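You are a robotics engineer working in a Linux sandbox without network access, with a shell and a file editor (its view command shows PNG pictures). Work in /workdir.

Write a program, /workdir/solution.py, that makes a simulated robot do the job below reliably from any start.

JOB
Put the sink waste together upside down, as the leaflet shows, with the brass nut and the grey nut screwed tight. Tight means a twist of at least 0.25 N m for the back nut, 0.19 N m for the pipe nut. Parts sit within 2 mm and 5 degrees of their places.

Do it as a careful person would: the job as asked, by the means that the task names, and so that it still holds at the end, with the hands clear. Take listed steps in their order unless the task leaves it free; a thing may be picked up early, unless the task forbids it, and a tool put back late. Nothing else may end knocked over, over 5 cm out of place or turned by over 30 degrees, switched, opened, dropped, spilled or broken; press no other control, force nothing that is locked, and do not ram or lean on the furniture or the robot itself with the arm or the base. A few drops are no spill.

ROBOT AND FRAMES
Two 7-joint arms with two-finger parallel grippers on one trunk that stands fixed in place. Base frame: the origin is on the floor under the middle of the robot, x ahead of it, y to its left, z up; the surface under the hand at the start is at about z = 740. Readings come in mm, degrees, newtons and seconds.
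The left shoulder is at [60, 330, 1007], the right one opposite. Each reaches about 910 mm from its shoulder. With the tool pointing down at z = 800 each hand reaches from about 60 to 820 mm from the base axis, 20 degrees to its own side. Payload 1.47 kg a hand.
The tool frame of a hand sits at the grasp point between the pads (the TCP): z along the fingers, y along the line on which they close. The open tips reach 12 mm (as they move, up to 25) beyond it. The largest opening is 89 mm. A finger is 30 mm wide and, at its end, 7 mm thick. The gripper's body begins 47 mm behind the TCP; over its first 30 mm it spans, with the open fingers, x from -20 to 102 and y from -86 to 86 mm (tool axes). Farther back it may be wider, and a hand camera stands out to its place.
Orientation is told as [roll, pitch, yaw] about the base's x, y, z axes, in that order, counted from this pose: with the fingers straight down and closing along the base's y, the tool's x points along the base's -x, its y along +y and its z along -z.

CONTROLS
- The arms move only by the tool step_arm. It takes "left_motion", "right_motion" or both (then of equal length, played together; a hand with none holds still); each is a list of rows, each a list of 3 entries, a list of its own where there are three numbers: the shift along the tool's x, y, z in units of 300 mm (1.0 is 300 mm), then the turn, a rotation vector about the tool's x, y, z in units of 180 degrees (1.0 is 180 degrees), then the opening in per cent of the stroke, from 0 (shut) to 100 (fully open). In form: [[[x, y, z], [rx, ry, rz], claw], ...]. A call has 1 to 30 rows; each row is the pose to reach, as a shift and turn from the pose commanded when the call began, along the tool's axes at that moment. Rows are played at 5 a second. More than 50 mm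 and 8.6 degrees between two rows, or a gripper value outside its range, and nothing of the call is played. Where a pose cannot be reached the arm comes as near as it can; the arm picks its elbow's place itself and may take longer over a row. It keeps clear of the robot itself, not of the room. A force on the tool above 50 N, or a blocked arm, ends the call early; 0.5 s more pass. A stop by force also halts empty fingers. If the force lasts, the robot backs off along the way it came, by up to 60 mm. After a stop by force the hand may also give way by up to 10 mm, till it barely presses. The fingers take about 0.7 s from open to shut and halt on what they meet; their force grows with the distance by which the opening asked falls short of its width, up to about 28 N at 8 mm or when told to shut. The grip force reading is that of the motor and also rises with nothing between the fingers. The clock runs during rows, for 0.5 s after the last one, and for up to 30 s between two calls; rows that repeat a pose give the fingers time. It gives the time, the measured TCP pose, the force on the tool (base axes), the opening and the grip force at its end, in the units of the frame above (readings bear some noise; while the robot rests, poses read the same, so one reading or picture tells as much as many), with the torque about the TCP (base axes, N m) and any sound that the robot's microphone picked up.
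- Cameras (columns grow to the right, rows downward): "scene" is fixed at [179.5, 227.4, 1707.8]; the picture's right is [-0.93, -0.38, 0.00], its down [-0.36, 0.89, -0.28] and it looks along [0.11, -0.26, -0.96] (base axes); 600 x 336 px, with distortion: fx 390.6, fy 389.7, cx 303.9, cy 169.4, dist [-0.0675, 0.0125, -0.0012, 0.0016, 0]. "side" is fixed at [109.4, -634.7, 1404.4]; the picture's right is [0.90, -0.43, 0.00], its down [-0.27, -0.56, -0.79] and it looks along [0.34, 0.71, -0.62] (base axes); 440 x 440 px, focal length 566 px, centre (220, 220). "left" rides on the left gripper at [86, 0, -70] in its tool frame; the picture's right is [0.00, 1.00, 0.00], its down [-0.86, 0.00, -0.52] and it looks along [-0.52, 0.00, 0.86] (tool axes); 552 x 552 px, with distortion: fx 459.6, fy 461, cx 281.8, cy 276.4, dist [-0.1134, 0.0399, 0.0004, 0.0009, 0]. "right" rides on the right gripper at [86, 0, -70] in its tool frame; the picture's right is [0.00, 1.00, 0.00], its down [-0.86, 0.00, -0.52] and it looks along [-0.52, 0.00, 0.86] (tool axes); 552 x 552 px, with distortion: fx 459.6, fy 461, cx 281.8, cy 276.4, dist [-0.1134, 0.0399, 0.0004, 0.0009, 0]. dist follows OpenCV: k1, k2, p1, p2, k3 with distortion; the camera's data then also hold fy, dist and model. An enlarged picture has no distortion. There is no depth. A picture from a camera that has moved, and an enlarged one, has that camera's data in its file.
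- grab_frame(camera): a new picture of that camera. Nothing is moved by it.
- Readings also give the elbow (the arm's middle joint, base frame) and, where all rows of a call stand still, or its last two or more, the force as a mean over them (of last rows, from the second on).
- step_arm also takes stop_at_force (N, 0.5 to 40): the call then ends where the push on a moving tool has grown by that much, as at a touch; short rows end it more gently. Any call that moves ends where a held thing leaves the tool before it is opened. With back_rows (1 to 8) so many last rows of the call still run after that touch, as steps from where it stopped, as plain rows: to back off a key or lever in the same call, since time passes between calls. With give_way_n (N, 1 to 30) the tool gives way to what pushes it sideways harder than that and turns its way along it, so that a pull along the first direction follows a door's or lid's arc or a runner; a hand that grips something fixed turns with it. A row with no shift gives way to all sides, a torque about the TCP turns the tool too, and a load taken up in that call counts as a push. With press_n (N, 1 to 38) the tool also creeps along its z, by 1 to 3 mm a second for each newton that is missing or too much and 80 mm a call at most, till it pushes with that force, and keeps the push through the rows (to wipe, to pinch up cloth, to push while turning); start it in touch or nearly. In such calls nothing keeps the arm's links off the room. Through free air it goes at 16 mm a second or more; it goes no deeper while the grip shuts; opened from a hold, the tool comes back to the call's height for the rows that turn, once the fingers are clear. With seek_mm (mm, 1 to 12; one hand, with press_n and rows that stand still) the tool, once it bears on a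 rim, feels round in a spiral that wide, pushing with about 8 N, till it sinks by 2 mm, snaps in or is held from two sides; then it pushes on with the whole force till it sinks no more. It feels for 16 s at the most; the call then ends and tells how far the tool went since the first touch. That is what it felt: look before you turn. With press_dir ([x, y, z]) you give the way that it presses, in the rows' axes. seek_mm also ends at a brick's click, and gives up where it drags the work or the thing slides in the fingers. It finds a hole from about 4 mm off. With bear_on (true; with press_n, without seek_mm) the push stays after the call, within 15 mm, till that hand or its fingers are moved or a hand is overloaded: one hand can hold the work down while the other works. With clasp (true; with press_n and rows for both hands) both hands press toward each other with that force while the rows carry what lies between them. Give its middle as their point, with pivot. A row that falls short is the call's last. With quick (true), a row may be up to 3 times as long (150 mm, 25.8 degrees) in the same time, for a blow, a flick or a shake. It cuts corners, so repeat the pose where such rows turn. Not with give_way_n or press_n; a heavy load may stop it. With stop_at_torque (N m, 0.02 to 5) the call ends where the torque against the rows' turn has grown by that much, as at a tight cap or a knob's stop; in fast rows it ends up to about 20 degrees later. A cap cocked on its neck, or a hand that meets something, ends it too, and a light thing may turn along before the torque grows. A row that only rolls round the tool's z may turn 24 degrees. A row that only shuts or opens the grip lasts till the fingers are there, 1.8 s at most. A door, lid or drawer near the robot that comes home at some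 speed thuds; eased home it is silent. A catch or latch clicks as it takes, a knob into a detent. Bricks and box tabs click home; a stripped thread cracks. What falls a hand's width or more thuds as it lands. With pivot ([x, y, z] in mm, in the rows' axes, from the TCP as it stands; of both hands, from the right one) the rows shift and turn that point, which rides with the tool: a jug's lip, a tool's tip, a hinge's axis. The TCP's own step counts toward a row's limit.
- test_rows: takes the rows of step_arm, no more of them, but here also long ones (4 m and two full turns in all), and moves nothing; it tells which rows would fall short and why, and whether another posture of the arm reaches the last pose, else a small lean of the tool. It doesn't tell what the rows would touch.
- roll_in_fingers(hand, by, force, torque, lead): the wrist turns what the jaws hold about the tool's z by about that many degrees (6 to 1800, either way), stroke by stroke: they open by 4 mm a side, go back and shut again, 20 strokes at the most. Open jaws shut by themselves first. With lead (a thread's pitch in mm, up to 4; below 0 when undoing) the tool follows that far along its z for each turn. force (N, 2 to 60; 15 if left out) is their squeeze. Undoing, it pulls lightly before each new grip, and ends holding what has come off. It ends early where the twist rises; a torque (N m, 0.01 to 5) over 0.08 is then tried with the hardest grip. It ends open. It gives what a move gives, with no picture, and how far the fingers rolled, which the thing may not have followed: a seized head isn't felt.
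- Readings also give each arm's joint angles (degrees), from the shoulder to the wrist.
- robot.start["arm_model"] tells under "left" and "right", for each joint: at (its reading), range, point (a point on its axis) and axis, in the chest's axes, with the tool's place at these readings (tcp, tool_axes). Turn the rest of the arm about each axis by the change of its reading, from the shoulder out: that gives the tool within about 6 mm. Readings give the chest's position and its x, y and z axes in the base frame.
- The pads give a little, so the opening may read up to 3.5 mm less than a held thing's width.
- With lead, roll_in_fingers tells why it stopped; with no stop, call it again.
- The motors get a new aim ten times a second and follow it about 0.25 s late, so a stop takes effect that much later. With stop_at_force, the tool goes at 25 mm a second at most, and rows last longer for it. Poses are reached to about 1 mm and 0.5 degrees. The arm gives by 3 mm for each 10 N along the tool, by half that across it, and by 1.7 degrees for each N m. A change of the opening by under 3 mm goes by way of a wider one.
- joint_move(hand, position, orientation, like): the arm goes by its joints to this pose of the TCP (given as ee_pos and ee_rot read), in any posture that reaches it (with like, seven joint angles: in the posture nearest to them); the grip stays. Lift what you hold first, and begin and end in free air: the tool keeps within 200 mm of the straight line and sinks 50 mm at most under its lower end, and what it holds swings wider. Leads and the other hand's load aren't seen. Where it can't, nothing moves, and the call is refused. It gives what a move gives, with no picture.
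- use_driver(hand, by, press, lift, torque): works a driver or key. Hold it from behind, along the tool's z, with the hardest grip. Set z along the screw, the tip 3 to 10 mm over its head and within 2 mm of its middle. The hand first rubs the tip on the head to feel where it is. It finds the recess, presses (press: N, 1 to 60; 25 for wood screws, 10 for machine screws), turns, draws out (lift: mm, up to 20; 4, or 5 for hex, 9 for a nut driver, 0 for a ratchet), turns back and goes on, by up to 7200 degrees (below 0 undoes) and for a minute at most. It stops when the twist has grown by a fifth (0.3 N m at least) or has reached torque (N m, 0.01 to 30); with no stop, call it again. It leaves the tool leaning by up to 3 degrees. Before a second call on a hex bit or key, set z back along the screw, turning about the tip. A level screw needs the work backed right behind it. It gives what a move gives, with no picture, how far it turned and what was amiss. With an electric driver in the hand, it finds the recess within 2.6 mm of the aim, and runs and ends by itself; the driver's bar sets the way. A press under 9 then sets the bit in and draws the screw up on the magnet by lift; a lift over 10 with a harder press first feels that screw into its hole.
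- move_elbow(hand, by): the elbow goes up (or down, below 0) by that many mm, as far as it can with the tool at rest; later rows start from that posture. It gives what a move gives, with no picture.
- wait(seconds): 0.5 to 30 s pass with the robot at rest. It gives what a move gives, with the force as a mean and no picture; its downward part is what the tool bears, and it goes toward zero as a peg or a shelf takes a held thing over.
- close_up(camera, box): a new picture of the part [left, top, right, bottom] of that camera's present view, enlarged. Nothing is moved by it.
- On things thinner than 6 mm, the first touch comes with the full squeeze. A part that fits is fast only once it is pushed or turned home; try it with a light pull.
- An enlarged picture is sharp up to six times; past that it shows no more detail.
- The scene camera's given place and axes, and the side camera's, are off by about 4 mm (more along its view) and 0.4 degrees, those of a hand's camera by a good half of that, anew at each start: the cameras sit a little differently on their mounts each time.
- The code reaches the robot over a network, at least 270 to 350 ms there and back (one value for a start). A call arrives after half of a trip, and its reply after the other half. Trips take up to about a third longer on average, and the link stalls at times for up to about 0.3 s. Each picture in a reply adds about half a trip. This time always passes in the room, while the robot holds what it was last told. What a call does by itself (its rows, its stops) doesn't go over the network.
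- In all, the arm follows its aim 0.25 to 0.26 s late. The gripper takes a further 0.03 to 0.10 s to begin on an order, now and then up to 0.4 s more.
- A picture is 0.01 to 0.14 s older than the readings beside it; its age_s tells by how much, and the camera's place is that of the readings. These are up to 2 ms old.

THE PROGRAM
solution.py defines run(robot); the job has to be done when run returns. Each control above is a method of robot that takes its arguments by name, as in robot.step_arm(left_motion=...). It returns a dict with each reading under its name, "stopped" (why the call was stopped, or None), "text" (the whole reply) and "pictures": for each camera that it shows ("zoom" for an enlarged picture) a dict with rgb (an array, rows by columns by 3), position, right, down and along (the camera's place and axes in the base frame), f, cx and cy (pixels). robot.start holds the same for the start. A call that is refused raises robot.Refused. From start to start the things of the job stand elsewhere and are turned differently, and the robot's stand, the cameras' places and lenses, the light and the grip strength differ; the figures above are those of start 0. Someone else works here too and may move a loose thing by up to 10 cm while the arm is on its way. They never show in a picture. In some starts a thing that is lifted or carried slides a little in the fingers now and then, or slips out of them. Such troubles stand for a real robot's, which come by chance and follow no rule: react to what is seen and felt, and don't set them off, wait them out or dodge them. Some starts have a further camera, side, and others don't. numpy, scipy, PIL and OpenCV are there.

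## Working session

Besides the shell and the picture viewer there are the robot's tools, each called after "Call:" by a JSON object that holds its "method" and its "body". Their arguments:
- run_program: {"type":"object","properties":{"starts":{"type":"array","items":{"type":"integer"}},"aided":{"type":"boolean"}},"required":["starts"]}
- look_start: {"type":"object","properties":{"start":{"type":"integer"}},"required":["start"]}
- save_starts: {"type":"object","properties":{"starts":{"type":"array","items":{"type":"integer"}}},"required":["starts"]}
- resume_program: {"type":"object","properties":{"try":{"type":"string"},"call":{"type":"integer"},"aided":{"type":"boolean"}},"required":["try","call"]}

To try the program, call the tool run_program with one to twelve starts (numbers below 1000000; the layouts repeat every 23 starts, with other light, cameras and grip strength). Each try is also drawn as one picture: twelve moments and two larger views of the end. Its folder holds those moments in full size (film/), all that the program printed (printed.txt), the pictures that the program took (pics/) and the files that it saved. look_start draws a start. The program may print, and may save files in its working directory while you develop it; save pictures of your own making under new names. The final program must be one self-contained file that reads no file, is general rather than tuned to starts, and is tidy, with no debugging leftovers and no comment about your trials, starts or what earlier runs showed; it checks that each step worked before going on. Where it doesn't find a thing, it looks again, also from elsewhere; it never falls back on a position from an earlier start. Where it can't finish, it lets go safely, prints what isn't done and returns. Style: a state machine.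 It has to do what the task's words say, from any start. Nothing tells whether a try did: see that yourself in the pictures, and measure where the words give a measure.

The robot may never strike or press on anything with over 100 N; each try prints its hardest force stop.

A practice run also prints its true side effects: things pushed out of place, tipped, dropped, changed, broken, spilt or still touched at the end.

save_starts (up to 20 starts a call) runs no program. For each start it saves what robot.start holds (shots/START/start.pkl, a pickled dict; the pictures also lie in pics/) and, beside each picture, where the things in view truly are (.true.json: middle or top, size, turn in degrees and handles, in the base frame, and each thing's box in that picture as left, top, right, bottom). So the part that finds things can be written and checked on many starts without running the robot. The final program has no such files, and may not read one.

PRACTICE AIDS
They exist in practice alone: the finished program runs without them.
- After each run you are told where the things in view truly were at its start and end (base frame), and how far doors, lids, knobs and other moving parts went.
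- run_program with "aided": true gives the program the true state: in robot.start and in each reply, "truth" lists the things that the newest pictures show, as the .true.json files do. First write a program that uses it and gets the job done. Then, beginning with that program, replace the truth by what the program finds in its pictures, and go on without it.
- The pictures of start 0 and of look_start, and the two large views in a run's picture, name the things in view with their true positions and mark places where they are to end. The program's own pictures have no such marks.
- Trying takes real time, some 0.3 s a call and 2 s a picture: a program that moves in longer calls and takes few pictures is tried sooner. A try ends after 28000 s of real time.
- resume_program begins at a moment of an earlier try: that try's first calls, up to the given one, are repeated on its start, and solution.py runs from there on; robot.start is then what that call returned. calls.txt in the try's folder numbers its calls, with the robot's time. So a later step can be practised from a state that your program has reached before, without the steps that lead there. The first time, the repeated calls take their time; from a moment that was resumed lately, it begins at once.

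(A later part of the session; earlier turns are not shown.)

```bash
cd /workdir; for s in 97 107; do echo "== $s"; awk '/STATE align cone/{f=1} f' runs/033_start$s/printed.txt | cut -c1-170 | grep -v "^ *$"; done; for s in 101 104; do echo "== $s"; awk '/STATE insert cone/{f=1} f' runs/033_start$s/printed.txt | cut -c1-170| grep -v "^ *$"; done
```

```text
== 97
STATE align cone seal t809.0 cpu117
      l step_19 t811.5 [261.7, -197.3, 906.0] [-7.3, -13.6, 30.9] F [1.5, -0.8, 0.1] T [-0.02, 0.01, 0.01] g 41.0 28.3 q [57, 19, 18, 104, -25, 56, -60]  ['left hand out 
      l step_14 t815.2 [384.9, -14.1, 937.9] [0.2, -0.2, 119.6] F [0.37, -0.09, -0.36] T [-0.03, 0.0, 0.0] g 41.0 27.6 q [41, 2, 5, 118, 0, 58, -13]   
    SEE v65 cone seal 0.84 [383.2 -13.3 918.3] tilt 3.0 err [-0.8 -0.3  0.3] tilt 3
    SEE v65 tail pipe 0.64 [383.9 -12.4 843.6] tilt 0.0 err [-1.1 -0.4  0.6] tilt 0
STATE insert cone seal t815.2 cpu117
      l step_4 t817.7 [385.1, -12.8, 920.7] [3.4, -0.2, 119.9] F [1.0, 0.0, 0.3] T [-0.02, 0.02, -0.02] g 41.0 27.9 q [40, 4, 4, 119, 3, 57, -16]   
      l step_25 t823.5 [386.1, -13.1, 865.9] [2.9, -0.3, 119.4] F [0.7, 0.4, 0.4] T [0.03, 0.02, 0.0] g 41.0 27.7 q [40, 8, 5, 123, 2, 48, -16]   _force=7.00
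      l step_3 t825.3 [386.0, -13.1, 866.1] [2.9, -0.3, 119.4] F [0.1, -0.28, 0.03] T [-0.03, -0.02, 0.01] g 57.7 0.1 q [40, 8, 5, 123, 2, 48, -16]   
STATE check cone seal t825.3 cpu117
      l step_12 t829.1 [383.7, -47.5, 945.8] [-0.2, 0.1, 89.9] F [0.25, -0.12, -0.25] T [0.01, 0.04, -0.04] g 88.7 0.1 q [41, 6, 8, 113, -1, 60, -39]   
    SEE v66 cone seal 0.75 [384.6 -12.  844.9] tilt 4.5 err [-0.4 -0.  -0.1] tilt 5
STATE approach cone seal t829.1 cpu118
      l step_13 t835.5 [383.0, -15.2, 916.9] [-0.1, -4.3, 23.8] F [0.5, 0.6, 0.0] T [0.05, 0.04, -0.02] g 57.7 0.1 q [37, 2, 11, 122, -5, 53, -104]   
      l step_2 t837.4 [383.1, -15.3, 897.3] [-0.1, -4.3, 23.8] F [0.2, -0.2, -0.1] T [-0.01, -0.03, -0.02] g 57.7 0.1 q [37, 4, 11, 124, -6, 50, -103]   _force=10.00
      l step_3 t838.9 [383.4, -12.3, 897.6] [-0.1, -4.3, 23.8] F [-0.01, 0.03, 0.15] T [0.02, 0.02, -0.02] g 57.7 0.0 q [37, 4, 11, 124, -6, 50, -103]   
    SEE v67 cone seal 0.69 [385.  -12.2 844.9] tilt 5.3 err [-0.  -0.2 -0.1] tilt 5
STATE grasp cone seal t838.9 cpu120
      l step_4 t842.3 [383.0, -13.6, 883.2] [-0.6, -5.4, 23.5] F [-0.2, 0.2, 0.2] T [0.0, 0.01, 0.0] g 57.7 0.0 q [37, 5, 11, 126, -8, 46, -102]   
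      l step_6 t844.4 [382.9, -12.9, 865.7] [-0.5, -5.4, 23.5] F [-0.3, 0.2, 0.6] T [0.0, -0.02, 0.01] g 57.7 0.0 q [37, 6, 11, 127, -9, 44, -101]   _force=6.00
      l step_3 t846.7 [383.0, -12.9, 865.9] [-0.6, -5.4, 23.5] F [0.22, 0.05, -0.06] T [0.02, -0.02, 0.01] g 41.4 27.8 q [37, 6, 11, 127, -9, 44, -101]   
STATE align cone seal t846.7 cpu120
      l step_6 t849.4 [397.2, -5.6, 958.2] [-0.6, -0.2, 23.3] F [0.4, 0.5, 0.6] T [-0.02, 0.05, 0.0] g 41.0 27.8 q [34, 1, 10, 117, 0, 61, -111]   
    SEE v68 cone seal 0.84 [396.5  -5.7 937.3] tilt 0.6 err [-1.5  0.3  0.3] tilt 1
    SEE v68 tail pipe 0.66 [384.7 -11.6 844. ] tilt 0.0 err [-1.3 -0.6  1. ] tilt 0
STATE insert cone seal t849.4 cpu121
      l step_6 t852.2 [386.3, -13.1, 922.7] [0.0, -0.5, 23.4] F [0.5, 0.3, -0.5] T [-0.01, -0.01, -0.01] g 41.0 27.2 q [35, 3, 11, 120, -1, 55, -109]   
      l step_29 t858.9 [383.9, -12.5, 858.9] [0.0, -0.5, 23.4] F [-0.2, 0.4, -0.2] T [0.04, -0.03, 0.01] g 41.0 27.6 q [35, 8, 11, 125, -3, 45, -107]   _force=7.00
      l step_3 t860.6 [383.8, -12.4, 858.8] [0.0, -0.5, 23.4] F [0.22, 0.11, 0.14] T [-0.01, -0.02, -0.02] g 58.3 0.0 q [35, 8, 11, 125, -3, 45, -107]   
STATE check cone seal t860.6 cpu121
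      l step_11 t864.2 [349.7, -11.9, 945.7] [-0.1, -0.1, -0.1] F [-0.15, 0.04, -0.02] T [0.02, -0.03, 0.01] g 88.7 0.2 q [36, -2, 13, 123, 0, 58, -131]   
    SEE v69 cone seal 0.85 [383.1 -12.1 821. ] tilt 0.2 err [-0.9 -0.1  1. ] tilt 0
STATE finish cone seal t864.2 cpu122
      l step_3 t866.6 [349.9, -11.5, 956.8] [-0.1, -0.1, -0.1] F [-0.2, -0.09, 0.02] T [0.0, 0.02, -0.01] g 88.7 0.0 q [36, -3, 13, 122, 0, 60, -131]   
      l joint0 t869.5 [299.8, 519.9, 1080.2] [0.0, 0.3, -179.7] F [0.0, -0.3, 0.5] T [0.04, -0.02, 0.01] g 88.7 0.0 q [-37, -33, -1, 128, 0, 84, -37]   
The sink waste is put together, and both nuts are tight.
END t 869.5 stack 9 tight 2
== 107
STATE align cone seal t759.3 cpu102
      l step_16 t763.8 [378.9, -18.0, 957.6] [-0.2, -0.3, -105.2] F [0.2, -0.6, -0.4] T [-0.01, -0.01, -0.01] g 41.4 28.3 q [50, 1, -3, 117, 0, 61, 121]   
    SEE v67 cone seal 0.88 [379.6 -17.8 939.1] tilt 3.1 err [0.6 1.2 0.1] tilt 3
    SEE v67 tail pipe 0.82 [382.8  -4.2 843.6] tilt 0.0 err [0.8 0.8 0.6] tilt 0
STATE insert cone seal t763.8 cpu103
      l step_7 t766.9 [381.1, -3.6, 919.4] [2.9, -0.8, -105.3] F [-0.7, 0.4, 0.0] T [0.0, -0.01, 0.02] g 41.4 27.6 q [49, 0, -3, 126, -1, 51, 121]   
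      l step_25 t768.9 [382.4, -5.2, 916.1] [2.9, -0.8, -105.4] F [-1.2, 0.3, 1.0] T [0.01, -0.04, -0.02] g 41.4 28.0 q [49, 0, -3, 125, -1, 50, 121] STOP6 TOUCH  _force=
      l step_3 t770.3 [382.9, -4.7, 916.4] [2.9, -0.8, -105.3] F [-0.4, -0.7, 1.1] T [0.03, 0.01, 0.01] g 41.4 28.0 q [49, 0, -3, 125, -1, 50, 121]   
      l step_24 t772.2 [381.7, -5.6, 915.2] [2.9, -0.8, -105.4] F [0.5, -0.6, -0.1] T [-0.03, -0.02, -0.02] g 41.4 27.9 q [49, 0, -3, 126, -1, 50, 121] STOP5 TOUCH  _forc
      l step_1 t782.5 [381.1, -4.8, 853.6] [0.9, -0.5, -106.4] F [-0.47, 1.16, 5.26] T [0.02, 0.03, -0.01] g 41.4 27.4 q [48, 7, -2, 128, 0, 43, 119] STOP1 it sank and be
      l step_2 t783.7 [381.2, -4.9, 853.6] [0.9, -0.5, -106.4] F [0.5, 0.3, 0.9] T [0.02, 0.01, 0.01] g 41.4 28.2 q [48, 7, -2, 128, 0, 43, 119]   
      l step_3 t785.4 [381.2, -4.9, 853.6] [0.9, -0.5, -106.4] F [-0.11, 0.05, 0.0] T [-0.02, 0.05, 0.02] g 57.9 0.1 q [48, 7, -2, 128, 0, 43, 119]   
STATE check cone seal t785.4 cpu103
      l step_11 t789.0 [382.4, 28.9, 947.1] [0.1, 0.0, -89.9] F [-0.17, 0.04, 0.01] T [-0.01, 0.0, 0.0] g 88.3 0.0 q [46, -4, -3, 125, 0, 59, 133]   
    SEE v68 cone seal 0.82 [382.3  -4.8 835.3] tilt 5.3 err [0.3 0.2 0.3] tilt 6
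STATE approach cone seal t789.0 cpu104
      l step_3 t793.5 [382.7, 29.1, 967.2] [0.1, 0.0, -89.9] F [-0.13, -0.17, -0.08] T [-0.01, 0.01, -0.01] g 88.3 0.0 q [46, -5, -2, 122, 0, 62, 133]   
      l joint0 t797.7 [382.5, -7.2, 967.7] [0.0, -5.5, 101.3] F [-0.2, -0.2, 0.3] T [0.02, -0.01, -0.01] g 88.3 0.0 q [46, 3, 1, 112, -3, 69, -29]   
      l step_5 t799.8 [381.7, -7.2, 917.6] [0.0, -5.5, 101.4] F [0.3, -0.1, 0.1] T [-0.01, -0.03, -0.03] g 57.6 0.1 q [46, 5, 1, 117, -3, 61, -29]   
      l step_2 t802.1 [381.6, -7.2, 888.5] [0.0, -5.5, 101.4] F [-0.7, -0.1, 0.1] T [-0.01, -0.01, 0.02] g 57.6 0.0 q [46, 8, 1, 119, -3, 56, -28]   _force=10.00
    SEE v69 cone seal 0.83 [382.3  -5.2 835.2] tilt 5.9 err [ 0.3 -0.2  0.2] tilt 6
STATE approach cone seal t802.1 cpu106
      l step_8 t807.2 [382.0, -3.1, 917.0] [-0.1, 3.9, 97.8] F [0.2, -0.2, -0.7] T [0.04, 0.02, -0.01] g 57.6 0.2 q [43, 0, 1, 126, 3, 50, -39]   
      l step_2 t809.4 [382.7, -2.9, 887.7] [-0.1, 3.9, 97.8] F [-0.3, 0.0, -1.0] T [0.02, -0.02, 0.01] g 57.6 0.1 q [43, 2, 1, 128, 3, 45, -39]   _force=10.00
    SEE v70 cone seal 0.84 [382.1  -5.1 835.3] tilt 6.4 err [ 0.1 -0.1  0.3] tilt 6
STATE grasp cone seal t809.4 cpu108
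      l step_4 t811.7 [381.3, -4.0, 874.9] [-0.1, 3.9, 97.8] F [0.3, 0.4, 0.4] T [0.0, 0.01, 0.02] g 57.6 0.1 q [43, 3, 1, 129, 3, 43, -39]   
      l step_6 t813.8 [381.1, -3.7, 854.5] [-0.5, 3.7, 97.8] F [0.1, -0.5, 0.6] T [-0.01, -0.05, -0.01] g 57.6 0.1 q [43, 5, 1, 131, 2, 39, -38]   _force=6.00
      l step_3 t816.0 [381.4, -3.9, 854.9] [-0.4, 3.3, 97.7] F [0.14, 0.06, 0.0] T [0.02, -0.03, -0.02] g 41.7 28.1 q [43, 6, 1, 130, 2, 40, -38]   
STATE align cone seal t816.0 cpu108
      l step_8 t818.9 [382.7, -2.4, 938.0] [-0.1, 9.6, 82.7] F [-0.6, 0.1, 0.5] T [0.01, -0.03, 0.0] g 41.7 27.9 q [42, -3, 0, 127, 10, 50, -60]   
    SEE v71 cone seal 0.92 [382.8  -6.2 917.9] tilt 7.0 err [ 0.8 -0.2 -0.1] tilt 7
    SEE v71 tail pipe 0.25 [380.3  -4.8 846.7] tilt 0.0 err [ 4.3 -5.8  3.7] tilt 0
    SEE v71 tail pipe 0.23 [380.6  -3.2 843. ] tilt 0.0 err [ 4.6 -4.2  0. ] tilt 0
    SEE v71 tail pipe 0.24 [386.1  -4.  842.1] tilt 0.0 err [10.1 -5.  -0.9] tilt 0
    SEE v71 tail pipe 0.24 [385.9  -4.6 843. ] tilt 0.0 err [ 9.9 -5.6  0. ] tilt 0
    SEE v71 tail pipe 0.24 [382.1   0.1 842.7] tilt 0.0 err [ 6.1 -0.9 -0.3] tilt 0
    SEE v71 tail pipe 0.13 [387.2  -0.2 843. ] tilt 0.0 err [11.2 -1.2  0. ] tilt 0
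    SEE v71 tail pipe 0.87 [376.9   1.  843.5] tilt 0.0 err [ 0.9 -0.   0.5] tilt 0
STATE align cone seal t818.9 cpu109
      l step_4 t822.1 [376.5, 3.0, 937.7] [-1.1, 2.8, 67.7] F [-0.5, -0.5, -0.6] T [-0.02, 0.03, 0.01] g 41.7 27.9 q [43, -2, 1, 125, 2, 55, -68]   
    SEE v72 cone seal 0.92 [377.    1.7 917. ] tilt 0.2 err [ 1.  -0.3  0. ] tilt 1
    SEE v72 tail pipe 0.81 [376.7   1.  843.3] tilt 0.0 err [ 0.7 -0.   0.3] tilt 0
STATE insert cone seal t822.1 cpu110
      l step_4 t824.5 [375.9, 2.2, 922.2] [-1.4, 2.4, 67.7] F [-0.6, 0.5, -0.4] T [0.0, -0.02, -0.02] g 41.7 28.1 q [43, -1, 2, 126, 2, 52, -68]   
      l step_28 t831.0 [376.2, 1.9, 857.7] [-1.1, 2.8, 67.7] F [-0.8, 0.2, 0.2] T [0.01, -0.01, 0.0] g 41.7 28.3 q [42, 4, 2, 131, 2, 41, -69]   _force=7.00
      l step_3 t832.7 [376.3, 1.9, 857.9] [-1.1, 2.8, 67.7] F [0.29, -0.03, -0.4] T [0.0, -0.04, -0.01] g 57.8 0.0 q [42, 4, 2, 131, 2, 41, -69]   
STATE check cone seal t832.7 cpu110
      l step_10 t836.4 [360.5, -28.3, 946.3] [0.0, 0.3, 60.2] F [-0.3, -0.07, 0.18] T [0.0, -0.04, 0.01] g 88.3 0.1 q [44, 0, 5, 119, 0, 59, -70]   
    SEE v73 cone seal 0.91 [377.   -0.2 821.4] tilt 0.2 err [-0.  -0.2  1.4] tilt 0
STATE finish cone seal t836.4 cpu111
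      l step_3 t838.7 [360.6, -27.9, 957.6] [0.0, 0.3, 60.2] F [-0.03, -0.06, 0.61] T [-0.02, 0.02, -0.02] g 88.3 0.0 q [44, 0, 5, 118, 0, 61, -70]   
      l joint0 t841.6 [299.6, 519.8, 1079.1] [0.1, -0.1, 179.9] F [-0.2, -0.6, 0.1] T [0.0, 0.05, 0.0] g 88.3 0.0 q [-37, -33, 0, 128, 0, 84, -38]   
The sink waste is put together, and both nuts are tight.
END t 841.6 stack 9 tight 2
== 101
STATE insert cone seal t753.5 cpu115
      l step_7 t756.5 [378.8, -7.2, 920.5] [-0.3, 0.9, 59.7] F [0.7, -0.5, -0.5] T [0.01, -0.05, 0.02] g 41.2 24.1 q [43, 1, 2, 123, 0, 54, -74]   
      l step_28 t763.0 [378.3, -7.0, 856.7] [0.1, 0.9, 59.7] F [0.0, 0.3, -1.4] T [-0.01, 0.01, -0.02] g 41.2 23.6 q [43, 7, 3, 127, 0, 44, -74]   _force=7.00
      l step_3 t765.0 [378.3, -7.1, 857.0] [0.1, 0.9, 59.7] F [0.15, 0.19, -0.15] T [-0.02, -0.02, 0.02] g 58.0 0.0 q [43, 7, 3, 127, 0, 44, -74]   
STATE check cone seal t765.0 cpu115
      l step_10 t768.5 [359.8, -36.1, 945.5] [0.0, 0.2, 59.7] F [0.11, -0.09, -0.16] T [0.01, -0.01, -0.03] g 89.0 0.1 q [44, 1, 6, 118, 0, 59, -69]   
    SEE v66 cone seal 0.82 [378.7  -9.3 823.2] tilt 3.5 err [-0.3 -1.3  3.2] tilt 0
STATE shake_down cone seal t768.5 cpu116
      l step_8 t775.4 [357.9, -44.0, 891.8] [-0.3, -29.9, 60.1] F [0.17, 0.28, -0.05] T [-0.01, 0.01, -0.01] g 68.7 0.1 q [58, 18, 4, 107, -27, 73, -44]   
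    SEE v67 tail pipe 0.82 [378.7  -8.3 843.4] tilt 0.0 err [-0.3 -1.3  0.4] tilt 0
      l step_6 t778.1 [374.1, -14.9, 874.9] [0.5, -30.1, 59.7] F [-0.4, -0.4, 0.4] T [-0.01, 0.01, 0.0] g 68.7 0.0 q [56, 16, 3, 112, -28, 69, -46]   
      l step_9 t780.8 [373.8, -15.6, 840.1] [-0.3, -30.0, 60.1] F [0.0, 0.1, -0.4] T [0.01, 0.0, -0.04] g 68.7 0.0 q [56, 19, 3, 114, -30, 64, -42]   _force=6.00
      l step_12 t784.6 [374.2, -15.7, 839.4] [-0.3, -30.0, 60.1] F [-0.13, 0.44, 0.44] T [-0.04, -0.01, -0.02] g 69.1 0.1 q [56, 19, 3, 114, -30, 64, -42]   
STATE check cone seal t784.6 cpu119
      l step_14 t788.8 [378.6, -41.7, 946.7] [0.1, 0.0, 89.9] F [-0.05, 0.09, 0.19] T [0.04, 0.0, 0.03] g 89.0 0.2 q [47, 4, 2, 114, 0, 60, -40]   
    SEE v68 cone seal 0.91 [379.   -9.2 821.7] tilt 0.6 err [-0.  -1.2  1.7] tilt 0
STATE finish cone seal t788.8 cpu119
      l step_3 t791.2 [378.4, -41.7, 956.3] [0.1, 0.0, 89.9] F [-0.03, 0.06, 0.09] T [-0.01, 0.01, 0.02] g 89.0 0.1 q [47, 4, 2, 113, 0, 62, -40]   
      l joint0 t793.9 [299.5, 520.4, 1080.6] [0.1, 0.0, 179.9] F [0.0, -0.5, -0.4] T [-0.01, 0.02, -0.02] g 89.0 0.0 q [-37, -33, 0, 128, 0, 85, -38]   
The sink waste is put together, and both nuts are tight.
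END t 793.9 stack 9 tight 2
== 104
STATE insert cone seal t752.2 cpu115
      l step_4 t754.7 [379.9, -8.1, 923.5] [0.8, 0.3, -165.2] F [-0.3, -0.2, 0.3] T [0.0, 0.0, -0.04] g 41.0 27.3 q [57, 1, -10, 123, 0, 54, 61]   
      l step_29 t756.8 [379.7, -9.0, 918.6] [0.8, 0.3, -165.2] F [0.3, 0.1, 0.9] T [0.01, 0.01, 0.0] g 41.0 28.0 q [56, 1, -10, 123, 0, 54, 61] STOP6 TOUCH  _force=7.00
      l step_3 t758.2 [379.7, -8.9, 918.6] [0.8, 0.3, -165.2] F [-0.4, 1.6, 0.5] T [0.01, 0.02, -0.03] g 41.0 27.3 q [56, 1, -10, 123, 0, 54, 61]   
      l step_27 t764.5 [379.6, -7.7, 858.9] [0.8, 0.3, -165.2] F [-0.5, -0.9, 0.0] T [-0.02, 0.0, -0.01] g 41.0 27.9 q [56, 7, -9, 127, 1, 44, 59]   _force=7.00
      l step_3 t766.1 [379.6, -7.7, 858.9] [0.5, 0.7, -165.2] F [0.01, 0.0, 0.02] T [0.0, 0.0, -0.01] g 57.1 0.1 q [56, 7, -9, 127, 1, 44, 60]   
STATE check cone seal t766.1 cpu115
      l step_10 t769.4 [408.6, 9.7, 947.7] [-0.1, 0.2, -150.0] F [-0.23, 0.11, 0.25] T [-0.01, 0.02, -0.03] g 88.6 0.0 q [53, 1, -11, 118, 0, 60, 72]   
    SEE v62 cone seal 0.86 [379.1  -8.  833.5] tilt 2.3 err [-0.9  0.   1.5] tilt 4
STATE shake_down cone seal t769.4 cpu116
      l step_8 t776.4 [412.6, 14.1, 891.9] [-0.2, -29.7, -150.1] F [-0.02, -0.21, 0.28] T [0.01, -0.02, -0.01] g 68.5 0.0 q [42, 16, -12, 109, 30, 73, 45]   
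      l step_3 t777.9 [415.6, 13.7, 891.6] [-0.2, -29.7, -150.1] F [0.47, -0.2, -0.09] T [0.03, 0.01, -0.02] g 68.5 0.1 q [41, 17, -12, 109, 30, 73, 45]   
    SEE v63 tail pipe 0.71 [379.6  -7.6 843.8] tilt 0.0 err [-0.4  0.4  0.8] tilt 0
      l step_6 t780.6 [389.1, -3.7, 875.0] [0.0, -30.2, -149.7] F [-0.2, 0.1, 0.4] T [0.0, -0.01, 0.02] g 68.5 0.1 q [43, 16, -11, 113, 32, 68, 46]   
      l step_9 t783.2 [387.5, -1.5, 842.1] [-0.3, -29.7, -150.1] F [-0.2, -0.7, -0.9] T [0.04, 0.03, 0.02] g 68.5 0.2 q [43, 19, -10, 115, 33, 64, 43]   _force=6.00
      l step_12 t787.3 [387.6, -2.3, 841.5] [-0.3, -29.7, -150.1] F [-0.13, 0.13, 0.51] T [0.01, -0.04, 0.02] g 69.2 0.1 q [46, 19, -13, 115, 33, 65, 43]   
STATE check cone seal t787.3 cpu119
      l step_17 t792.1 [410.4, -24.0, 946.5] [-0.5, -0.2, 149.9] F [-0.1, 0.1, -0.16] T [-0.02, 0.01, -0.01] g 88.6 0.1 q [51, 6, -6, 112, 0, 61, 15]   
    SEE v64 cone seal 0.91 [379.7  -7.9 821.9] tilt 0.2 err [0.7 0.1 1.9] tilt 0
STATE finish cone seal t792.1 cpu120
      l step_3 t794.5 [409.9, -25.0, 956.7] [-0.5, -0.2, 150.0] F [-0.15, -0.31, 0.78] T [0.0, 0.01, 0.01] g 88.6 0.1 q [51, 6, -6, 111, 0, 62, 15]   
      l joint0 t797.4 [299.0, 520.3, 1079.5] [0.0, 0.3, -179.9] F [0.5, 0.1, 0.3] T [-0.01, -0.02, 0.0] g 88.6 0.2 q [-37, -33, 0, 128, 0, 84, -38]   
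The sink waste is put together, and both nuts are tight.
END t 797.4 stack 9 tight 2
```

```bash
cd /workdir; ls; wc -l src/*.py; cat dev/build.sh; cat src/a_geom.py src/b_model.py
```

```text
__pycache__
dev
pics
runs
shots
solution.py
src
src_v1
src_v2
src_v3
src_v4
start0
view
  113 src/a_geom.py
  205 src/b_model.py
  319 src/c_vision.py
  196 src/d_arm.py
  291 src/e_room.py
  559 src/f_job.py
 1683 total
cd /workdir
if [ "$1" = clean ]; then cat src/*.py > solution.py
elif [ -n "$1" ]; then (cat src/*.py; sed -e "/^#EXP/r $1" dev/dbg.py) > solution.py
else cat src/*.py dev/dbg.py > solution.py; fi
python -m py_compile solution.py && wc -l solution.py
"""Puts the sink waste together upside down, in the order of the leaflet.

Lengths are in mm, angles in degrees, forces in N and torques in N m.
"""
import copy
import math
from collections import namedtuple
from functools import lru_cache, partial
from itertools import product

import cv2
import numpy as np
from scipy.spatial.transform import Rotation

# ---------------------------------------------------------------- geometry

UP = np.array([0.0, 0.0, 1.0])
FINGERS_DOWN = np.diag([-1.0, 1.0, -1.0])


def unit(v):
    return v / np.maximum(np.linalg.norm(v, axis=-1, keepdims=True), 1e-9)


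def turn(vector):
    """Matrix of a rotation vector in degrees."""
    return cv2.Rodrigues(np.radians(vector, dtype=float))[0]


def cross(a, b):
    return np.array([a[1] * b[2] - a[2] * b[1], a[2] * b[0] - a[0] * b[2], a[0] * b[1] - a[1] * b[0]])


def rotvec(matrix):
    return Rotation.from_matrix(matrix).as_rotvec(degrees=True)


def angle_between(a, b):
    return math.degrees(math.atan2(math.hypot(*cross(a, b)), a @ b))


def swing(a, b):
    """The shortest rotation that takes direction a to direction b."""
    normal = cross(a, b) + 1e-9 * cross(a, [0.6, 0.8, 0])
    return turn(normal * angle_between(a, b) / max(math.hypot(*normal), 1e-15))


def heading(degrees):
    return np.array([np.cos(np.radians(degrees)), np.sin(np.radians(degrees)), 0.0])


def azimuth(v):
    return np.degrees(np.arctan2(v[1], v[0]))


def wrap(degrees):
    return (degrees + 180) % 360 - 180


def flat(v):
    return np.array([v[0], v[1], 0.0])


def spread(items, count):
    """So many of the items, from all along the array."""
    return items[np.arange(count) * len(items) // count]


def tool_axes(yaw, pitch=0.0):
    """Fingers down, turned by yaw; a pitch above 0 brings the camera on top."""
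    return turn(UP * yaw) @ turn([0, pitch, 0]) @ FINGERS_DOWN


class Pose(namedtuple('Pose', 'p R')):
    """A place and axes. For a round part, p is the middle of its foot and z its axis."""

    @staticmethod
    def along(foot, axis=UP):
        return Pose(np.array(foot, float), swing(UP, axis))

    @property
    def z(self):
        return self.R[:, 2]

    def __matmul__(self, other):
        return Pose(self.p + self.R @ other.p, self.R @ other.R)

    def inverse(self):
        return Pose(-self.R.T @ self.p, self.R.T)

    def to_world(self, points):
        return points @ self.R.T + self.p

    def to_local(self, points):
        return (points - self.p) @ self.R

    def shifted(self, by):
        return Pose(self.p + by, self.R)

    def turned(self, vector, about):
        R = turn(vector)
        return Pose(about + R @ (self.p - about), R @ self.R)

    def towards(self, other, shift, angle):
        """The straight way to the other pose, in steps no longer than these."""
        way, spin = other.p - self.p, rotvec(other.R @ self.R.T)
        count = int(max(np.linalg.norm(way) / shift, np.linalg.norm(spin) / angle)) + 1
        return [Pose(self.p + way * k, turn(spin * k) @ self.R) for k in np.arange(1, count + 1) / count]


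IDENTITY = Pose(np.zeros(3), np.eye(3))


# ---------------------------------------------------------------- the parts

class Part:
    """A round part, given by its section: (radius, height) corners, anticlockwise.

    colour is the middle and the spread of (log red/green, log blue/green, log brightness).
    width is what the pads take, and grips are heights of the fingertips above the foot, the best first.
    seat is the height of its foot above that of the waste in the finished stack, and drop how far
    above its place it is let go, at least and at most. faint are the corners that show as no edge.
    """

    def __init__(self, name, section, colour, width, grips, seat, drop=(0, 2), faint=()):
        self.name, self.width, self.grips, self.seat, self.drop = name, width, grips, seat, drop
        self.opening = width + 16
        self.gaps = width, self.opening
        self.section = np.array(section, float)
        self.colour = np.array(colour, float)
        self.radius, self.height = self.section.max(0)
        self.shoulders = np.array([c for c in self.section if (self.section >= c).all(1).sum() == 1])
        self.rims = np.delete(self.section, list(faint), 0)
        self.faces = [(a, b) for a, b in zip(self.section, np.roll(self.section, -1, 0))
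                      if np.linalg.norm(b - a) > 1.75]
        mask = np.zeros((int(self.height * 10) + 21, int(self.radius * 10) + 21), np.uint8)
        cv2.fillPoly(mask, [np.round(self.section * 10 + [0, 10]).astype(np.int32)], 1)
        self.solid = cv2.erode(mask, np.ones((5, 5), np.uint8)) > 0
        self.skin, self.normals = self.surface()
        self.sketches = {}

    def middle(self, pose):
        return pose.p + pose.z * self.height / 2

    def top(self, pose):
        return pose.p + pose.z * self.height

    def centred(self, middle, axis):
        return Pose.along(middle - axis * self.height / 2, axis)

    def lowest(self, pose):
        """The height of the part's lowest point."""
        r, z = self.section.T
        return pose.p[2] + (z * pose.z[2] - r * np.hypot(*pose.z[:2])).min()

    def highest(self, pose):
        r, z = self.section.T
        return pose.p[2] + (z * pose.z[2] + r * np.hypot(*pose.z[:2])).max()

    def points(self, pose):
        return pose.to_world(self.skin)

    def distance(self, pose, points):
        """How near the points come to the part, taken as solid."""
        x, y, z = pose.to_local(points).T
        r, top = self.shoulders.T[:, :, None]
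        return np.maximum(np.maximum(np.hypot(x, y) - r, z - top), -z).min()

    def grip(self, height, yaw, pitch):
        """The tool's pose, in the part's frame, when it holds the part."""
        axes, depth = tool_axes(yaw, pitch), 10 * abs(np.sin(np.radians(pitch)))
        touch = UP * (height + depth * np.cos(np.radians(pitch)))
        return Pose(touch - axes[:, 2] * (tip_reach(self.width) - depth), axes)

    def hides(self, points, eye):
        """Which points the part hides from the eye (all in the part's own frame)."""
        bound = np.hypot(self.radius, self.height / 2)
        ray, to_middle = unit(eye - points), UP * self.height / 2 - points
        ahead = (to_middle * ray).sum(1)
        near = ((to_middle ** 2).sum(1) - ahead ** 2 < bound ** 2) & (ahead > -bound)
        start = points[near] + ray[near] * np.maximum(ahead[near] - bound, 0)[:, None]
        reach = np.r_[np.arange(0.4, 4, 0.4), np.arange(4, 2 * bound, 1.2)].astype(np.float32)
        x, y, z = np.float32(start.T[:, :, None]) + np.float32(ray[near].T[:, :, None]) * reach
        i = np.clip(z * 10 + 10.5, 0, self.solid.shape[0] - 1).astype(int)
        j = np.minimum(np.sqrt(x * x + y * y) * 10 + 0.5, self.solid.shape[1] - 1).astype(int)
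        near[near] = self.solid[i, j].any(1)
        return near

    def edges(self, eye):
        """Points and tangents of the rims and outlines that an eye in the xz plane sees."""
        points, tangents = [], []
        for r, z in self.rims:
            t = np.linspace(0, 2 * np.pi, int(np.pi * r), endpoint=False) + z
            points.append(np.c_[r * np.cos(t), r * np.sin(t), z + 0 * t])
            tangents.append(np.c_[-np.sin(t), np.cos(t), 0 * t])
        for a, b in self.faces:
            dr, dz = unit(b - a)
            cosine = (dz * a[0] + dr * (eye[2] - a[1])) / (dz * eye[0] + 1e-6)
            if dz > 0.8 and abs(cosine) < 0.9:
                r, z = np.linspace(a, b, int(b[1] - a[1]) + 3)[1:-1].T
                for t in np.arccos(cosine) * np.array([-1, 1]):
                    points.append(np.c_[r * np.cos(t), r * np.sin(t), z])
                    tangents.append(np.tile([dr * np.cos(t), dr * np.sin(t), dz], (len(r), 1)))
        points, tangents = np.vstack(points), np.vstack(tangents)
        seen = ~self.hides(points, eye)
        return points[seen], tangents[seen]

    def surface(self):
        """Points spread over the part's faces, with their normals."""
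        points, normals = [], []
        for a, b in self.faces:
            dr, dz = unit(b - a)
            count = int(np.linalg.norm(b - a) / 4) + 1
            for r, z in a + (b - a) * (np.arange(count)[:, None] + 0.5) / count:
                t = np.linspace(0, 2 * np.pi, int(np.pi * r / 2), endpoint=False) + z
                points.append(np.c_[r * np.cos(t), r * np.sin(t), z + 0 * t])
                normals.append(np.c_[dz * np.cos(t), dz * np.sin(t), 0 * t - dr])
        return np.vstack(points), np.vstack(normals)

    def sketch(self, pose, eye):
        """Edge points, their tangents and points on the faces, as the eye sees the part."""
        towards = eye - self.middle(pose)
        slant, distance = 2 * round(angle_between(pose.z, towards) / 2), 1.2 ** round(math.log(math.hypot(*towards), 1.2))
        if (slant, distance) not in self.sketches:
            eye = turn([0, slant, 0]) @ UP * distance + UP * self.height / 2
            faces = self.skin[(unit(eye - self.skin) * self.normals).sum(1) > 0.3]
            self.sketches[slant, distance] = *self.edges(eye), spread(faces[~self.hides(faces, eye)], 120)
        side = cross(pose.z, towards + 1e-3 * pose.R[:, 0])
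        axes = np.array([cross(side, pose.z), side, pose.z * math.hypot(*side)]) / math.hypot(*side)
        points, tangents, faces = self.sketches[slant, distance]
        return pose.p + points @ axes, tangents @ axes, pose.p + faces @ axes


def washer(thickness):
    return [(26.4, 0), (33.5, 0), (34, .5), (34, thickness - .5), (33.5, thickness), (26.4, thickness),
            (25.6, thickness - .8), (25.6, .8)]


CHROME = (-0.02, 0.09, 4.8), (0.15, 0.13, 0.8)
BLACK = (-0.04, 0.12, 4.05), (0.1, 0.1, 0.5)
RED = (0.69, -0.13, 5.1), (0.15, 0.15, 0.5)
BRASS = (0.22, -0.8, 4.7), (0.15, 0.3, 0.8)
BLUE = (-0.6, 0.6, 5.0), (0.2, 0.15, 0.7)
WHITE = (-0.04, 0.07, 5.15), (0.12, 0.12, 0.6)
GREY = (-0.08, 0.15, 4.75), (0.13, 0.12, 0.55)
GREEN = (-0.75, -0.29, 4.6), (0.25, 0.16, 0.7)

WASTE = Part('sink waste', [
    (20, 0), (36.5, 0), (37, .5), (37, 2.5), (36.5, 3), (24.5, 3), (24.5, 12), (25, 12), (25, 25.2), (24.2, 26),
    (20.3, 26), (20.3, 34), (21, 34), (21, 45.2), (20.15, 46), (17.15, 46), (16.25, 45.1), (16.25, 26), (20, 26)],
    CHROME, width=50, grips=(12,), seat=0, faint=(0, 1, 6, 7, 11, 12, 18))
RUBBER = Part('rubber washer', washer(5), BLACK, width=68, grips=(-2, 0, 1.3), seat=3, drop=(3, 10))
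FIBRE = Part('fibre washer', washer(4), RED, width=68, grips=(-2, 0, 1.3), seat=8, drop=(3, 10))
BACK_NUT = Part('back nut', [
    (26.4, 0), (33.5, 0), (34, .5), (34, 2), (33.5, 2.5), (30.5, 2.5), (30.5, 14.5), (30.2, 15), (26.4, 15),
    (25.4, 14), (25.4, 1)], BRASS, width=62, grips=(5.5, 9.5), seat=12, faint=(5, 6))
SEAL = Part('collar seal', [
    (12.9, 0), (15.3, 0), (15.9, .6), (15.9, 7), (19.8, 7), (20.3, 7.5), (20.3, 14.5), (19.8, 15), (13.7, 15),
    (12.9, 14.2)], BLUE, width=40.6, grips=(8.5, 10), seat=39, drop=(0, 4))
PIPE = Part('tail pipe', [
    (10.2, 0), (11.9, 0), (12.5, .6), (12.5, 7), (20, 7), (20.3, 7.4), (20.3, 9.6), (20, 10), (16, 10), (16, 94.5),
    (15.5, 95), (13.7, 95), (13, 94.2), (13, 10), (9.5, 10), (9.5, .7)],
    WHITE, width=32, grips=(62, 48, 75, 35), seat=47.5, faint=(13, 14))
PIPE_NUT = Part('pipe nut', [
    (22.3, 0), (26.2, 0), (26.5, .5), (26.5, 25.5), (26.2, 26), (17.2, 26), (16.4, 25.2), (16.4, 23), (21.5, 23),
    (21.5, .8)], GREY, width=53, grips=(12, 17), seat=35.2, drop=(3, 32), faint=(1, 3))
TRAP_NUT = Part('trap nut', [
    (17.2, 0), (26.2, 0), (26.5, .5), (26.5, 19.5), (26.2, 20), (22.4, 20), (21.55, 19.2), (21.55, 3), (17.2, 3),
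    (16.4, 2.2), (16.4, .8)], WHITE, width=53, grips=(10, 13), seat=61.2, drop=(3, 25), faint=(1, 3))
CONE = Part('cone seal', [(17, 0), (20.3, 0), (20.9, .6), (20.9, 8), (19.05, 14), (16.25, 14), (16.25, .8)],
            GREEN, width=41.8, grips=(4, 2.5), seat=64.6, drop=(3, 25), faint=(1, 3))
PARTS = [WASTE, RUBBER, FIBRE, BACK_NUT, SEAL, PIPE, PIPE_NUT, TRAP_NUT, CONE]

# start is the height at which a nut meets its thread, twist what counts as tight. The hand takes it
# at the height grip, with a pitch that keeps the palm off the pipe, and presses it down while it
# tightens, so that the loose waste does not turn along.
Thread = namedtuple('Thread', 'start lead twist grip pitch press')
THREADS = {BACK_NUT: Thread(21, 2.4, 0.25, 5.5, 0, 39), PIPE_NUT: Thread(44, 2.3, 0.19, 12, 43, 35)}

# ---------------------------------------------------------------- the hand

FULL_GAP = 89.0
CAMERA = Pose(np.array([86.0, 0, -70]), np.array([[0, -0.855, -0.518], [1, 0, 0], [0, -0.518, 0.855]]))


def tip_reach(gap):
    """How far the fingertips reach beyond the TCP."""
    return np.sqrt(55 ** 2 - (gap / 2 - 8) ** 2) - 30


def finger_boxes(gap):
    """Lower and upper corners, in the tool's frame, of boxes round the two fingers."""
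    tip, boxes = tip_reach(gap), []
    for front, back, inner, outer in ((0, 5, 0, 9), (5, 40, 0, 14), (40, 52, 0, 26), (52, 85, 0, 42)):
        for y in (gap / 2 + np.array([inner, outer]), -gap / 2 - np.array([outer, inner])):
            boxes.append([(-15.5, y[0], tip - back), (15.5, y[1], tip - front)])
    return np.array(boxes)


def box_skin(low, high, spacing):
    """Points on the faces of a box."""
    grid = np.stack(np.meshgrid(*(np.linspace(a, b, int((b - a) / spacing) + 2) for a, b in zip(low, high))), -1)
    return grid[((grid == low) | (grid == high)).any(-1)]


HAND_BODY = np.vstack([
    box_skin((-22, -50, -60), (22, 50, -48), 12), box_skin((-26, -50, -90), (26, 50, -60), 18),
    box_skin((-52, -16, -120), (-25, 16, -84), 18), box_skin((25, -10, -135), (80, 10, -92), 20),
    box_skin((79, -14, -98), (107, 14, -68), 15),
    [heading(a) * (40 if z < 160 else 52) - UP * z for a in range(0, 360, 30) for z in range(100, 301, 25)]])


@lru_cache(maxsize=None)
def hand_skin(*gaps):
    """Points on the wrist and the hand, with the fingers at each of the gaps, in the tool's frame."""
    return np.vstack([HAND_BODY] + [box_skin(low, high, 11) for gap in gaps for low, high in finger_boxes(gap)])
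```

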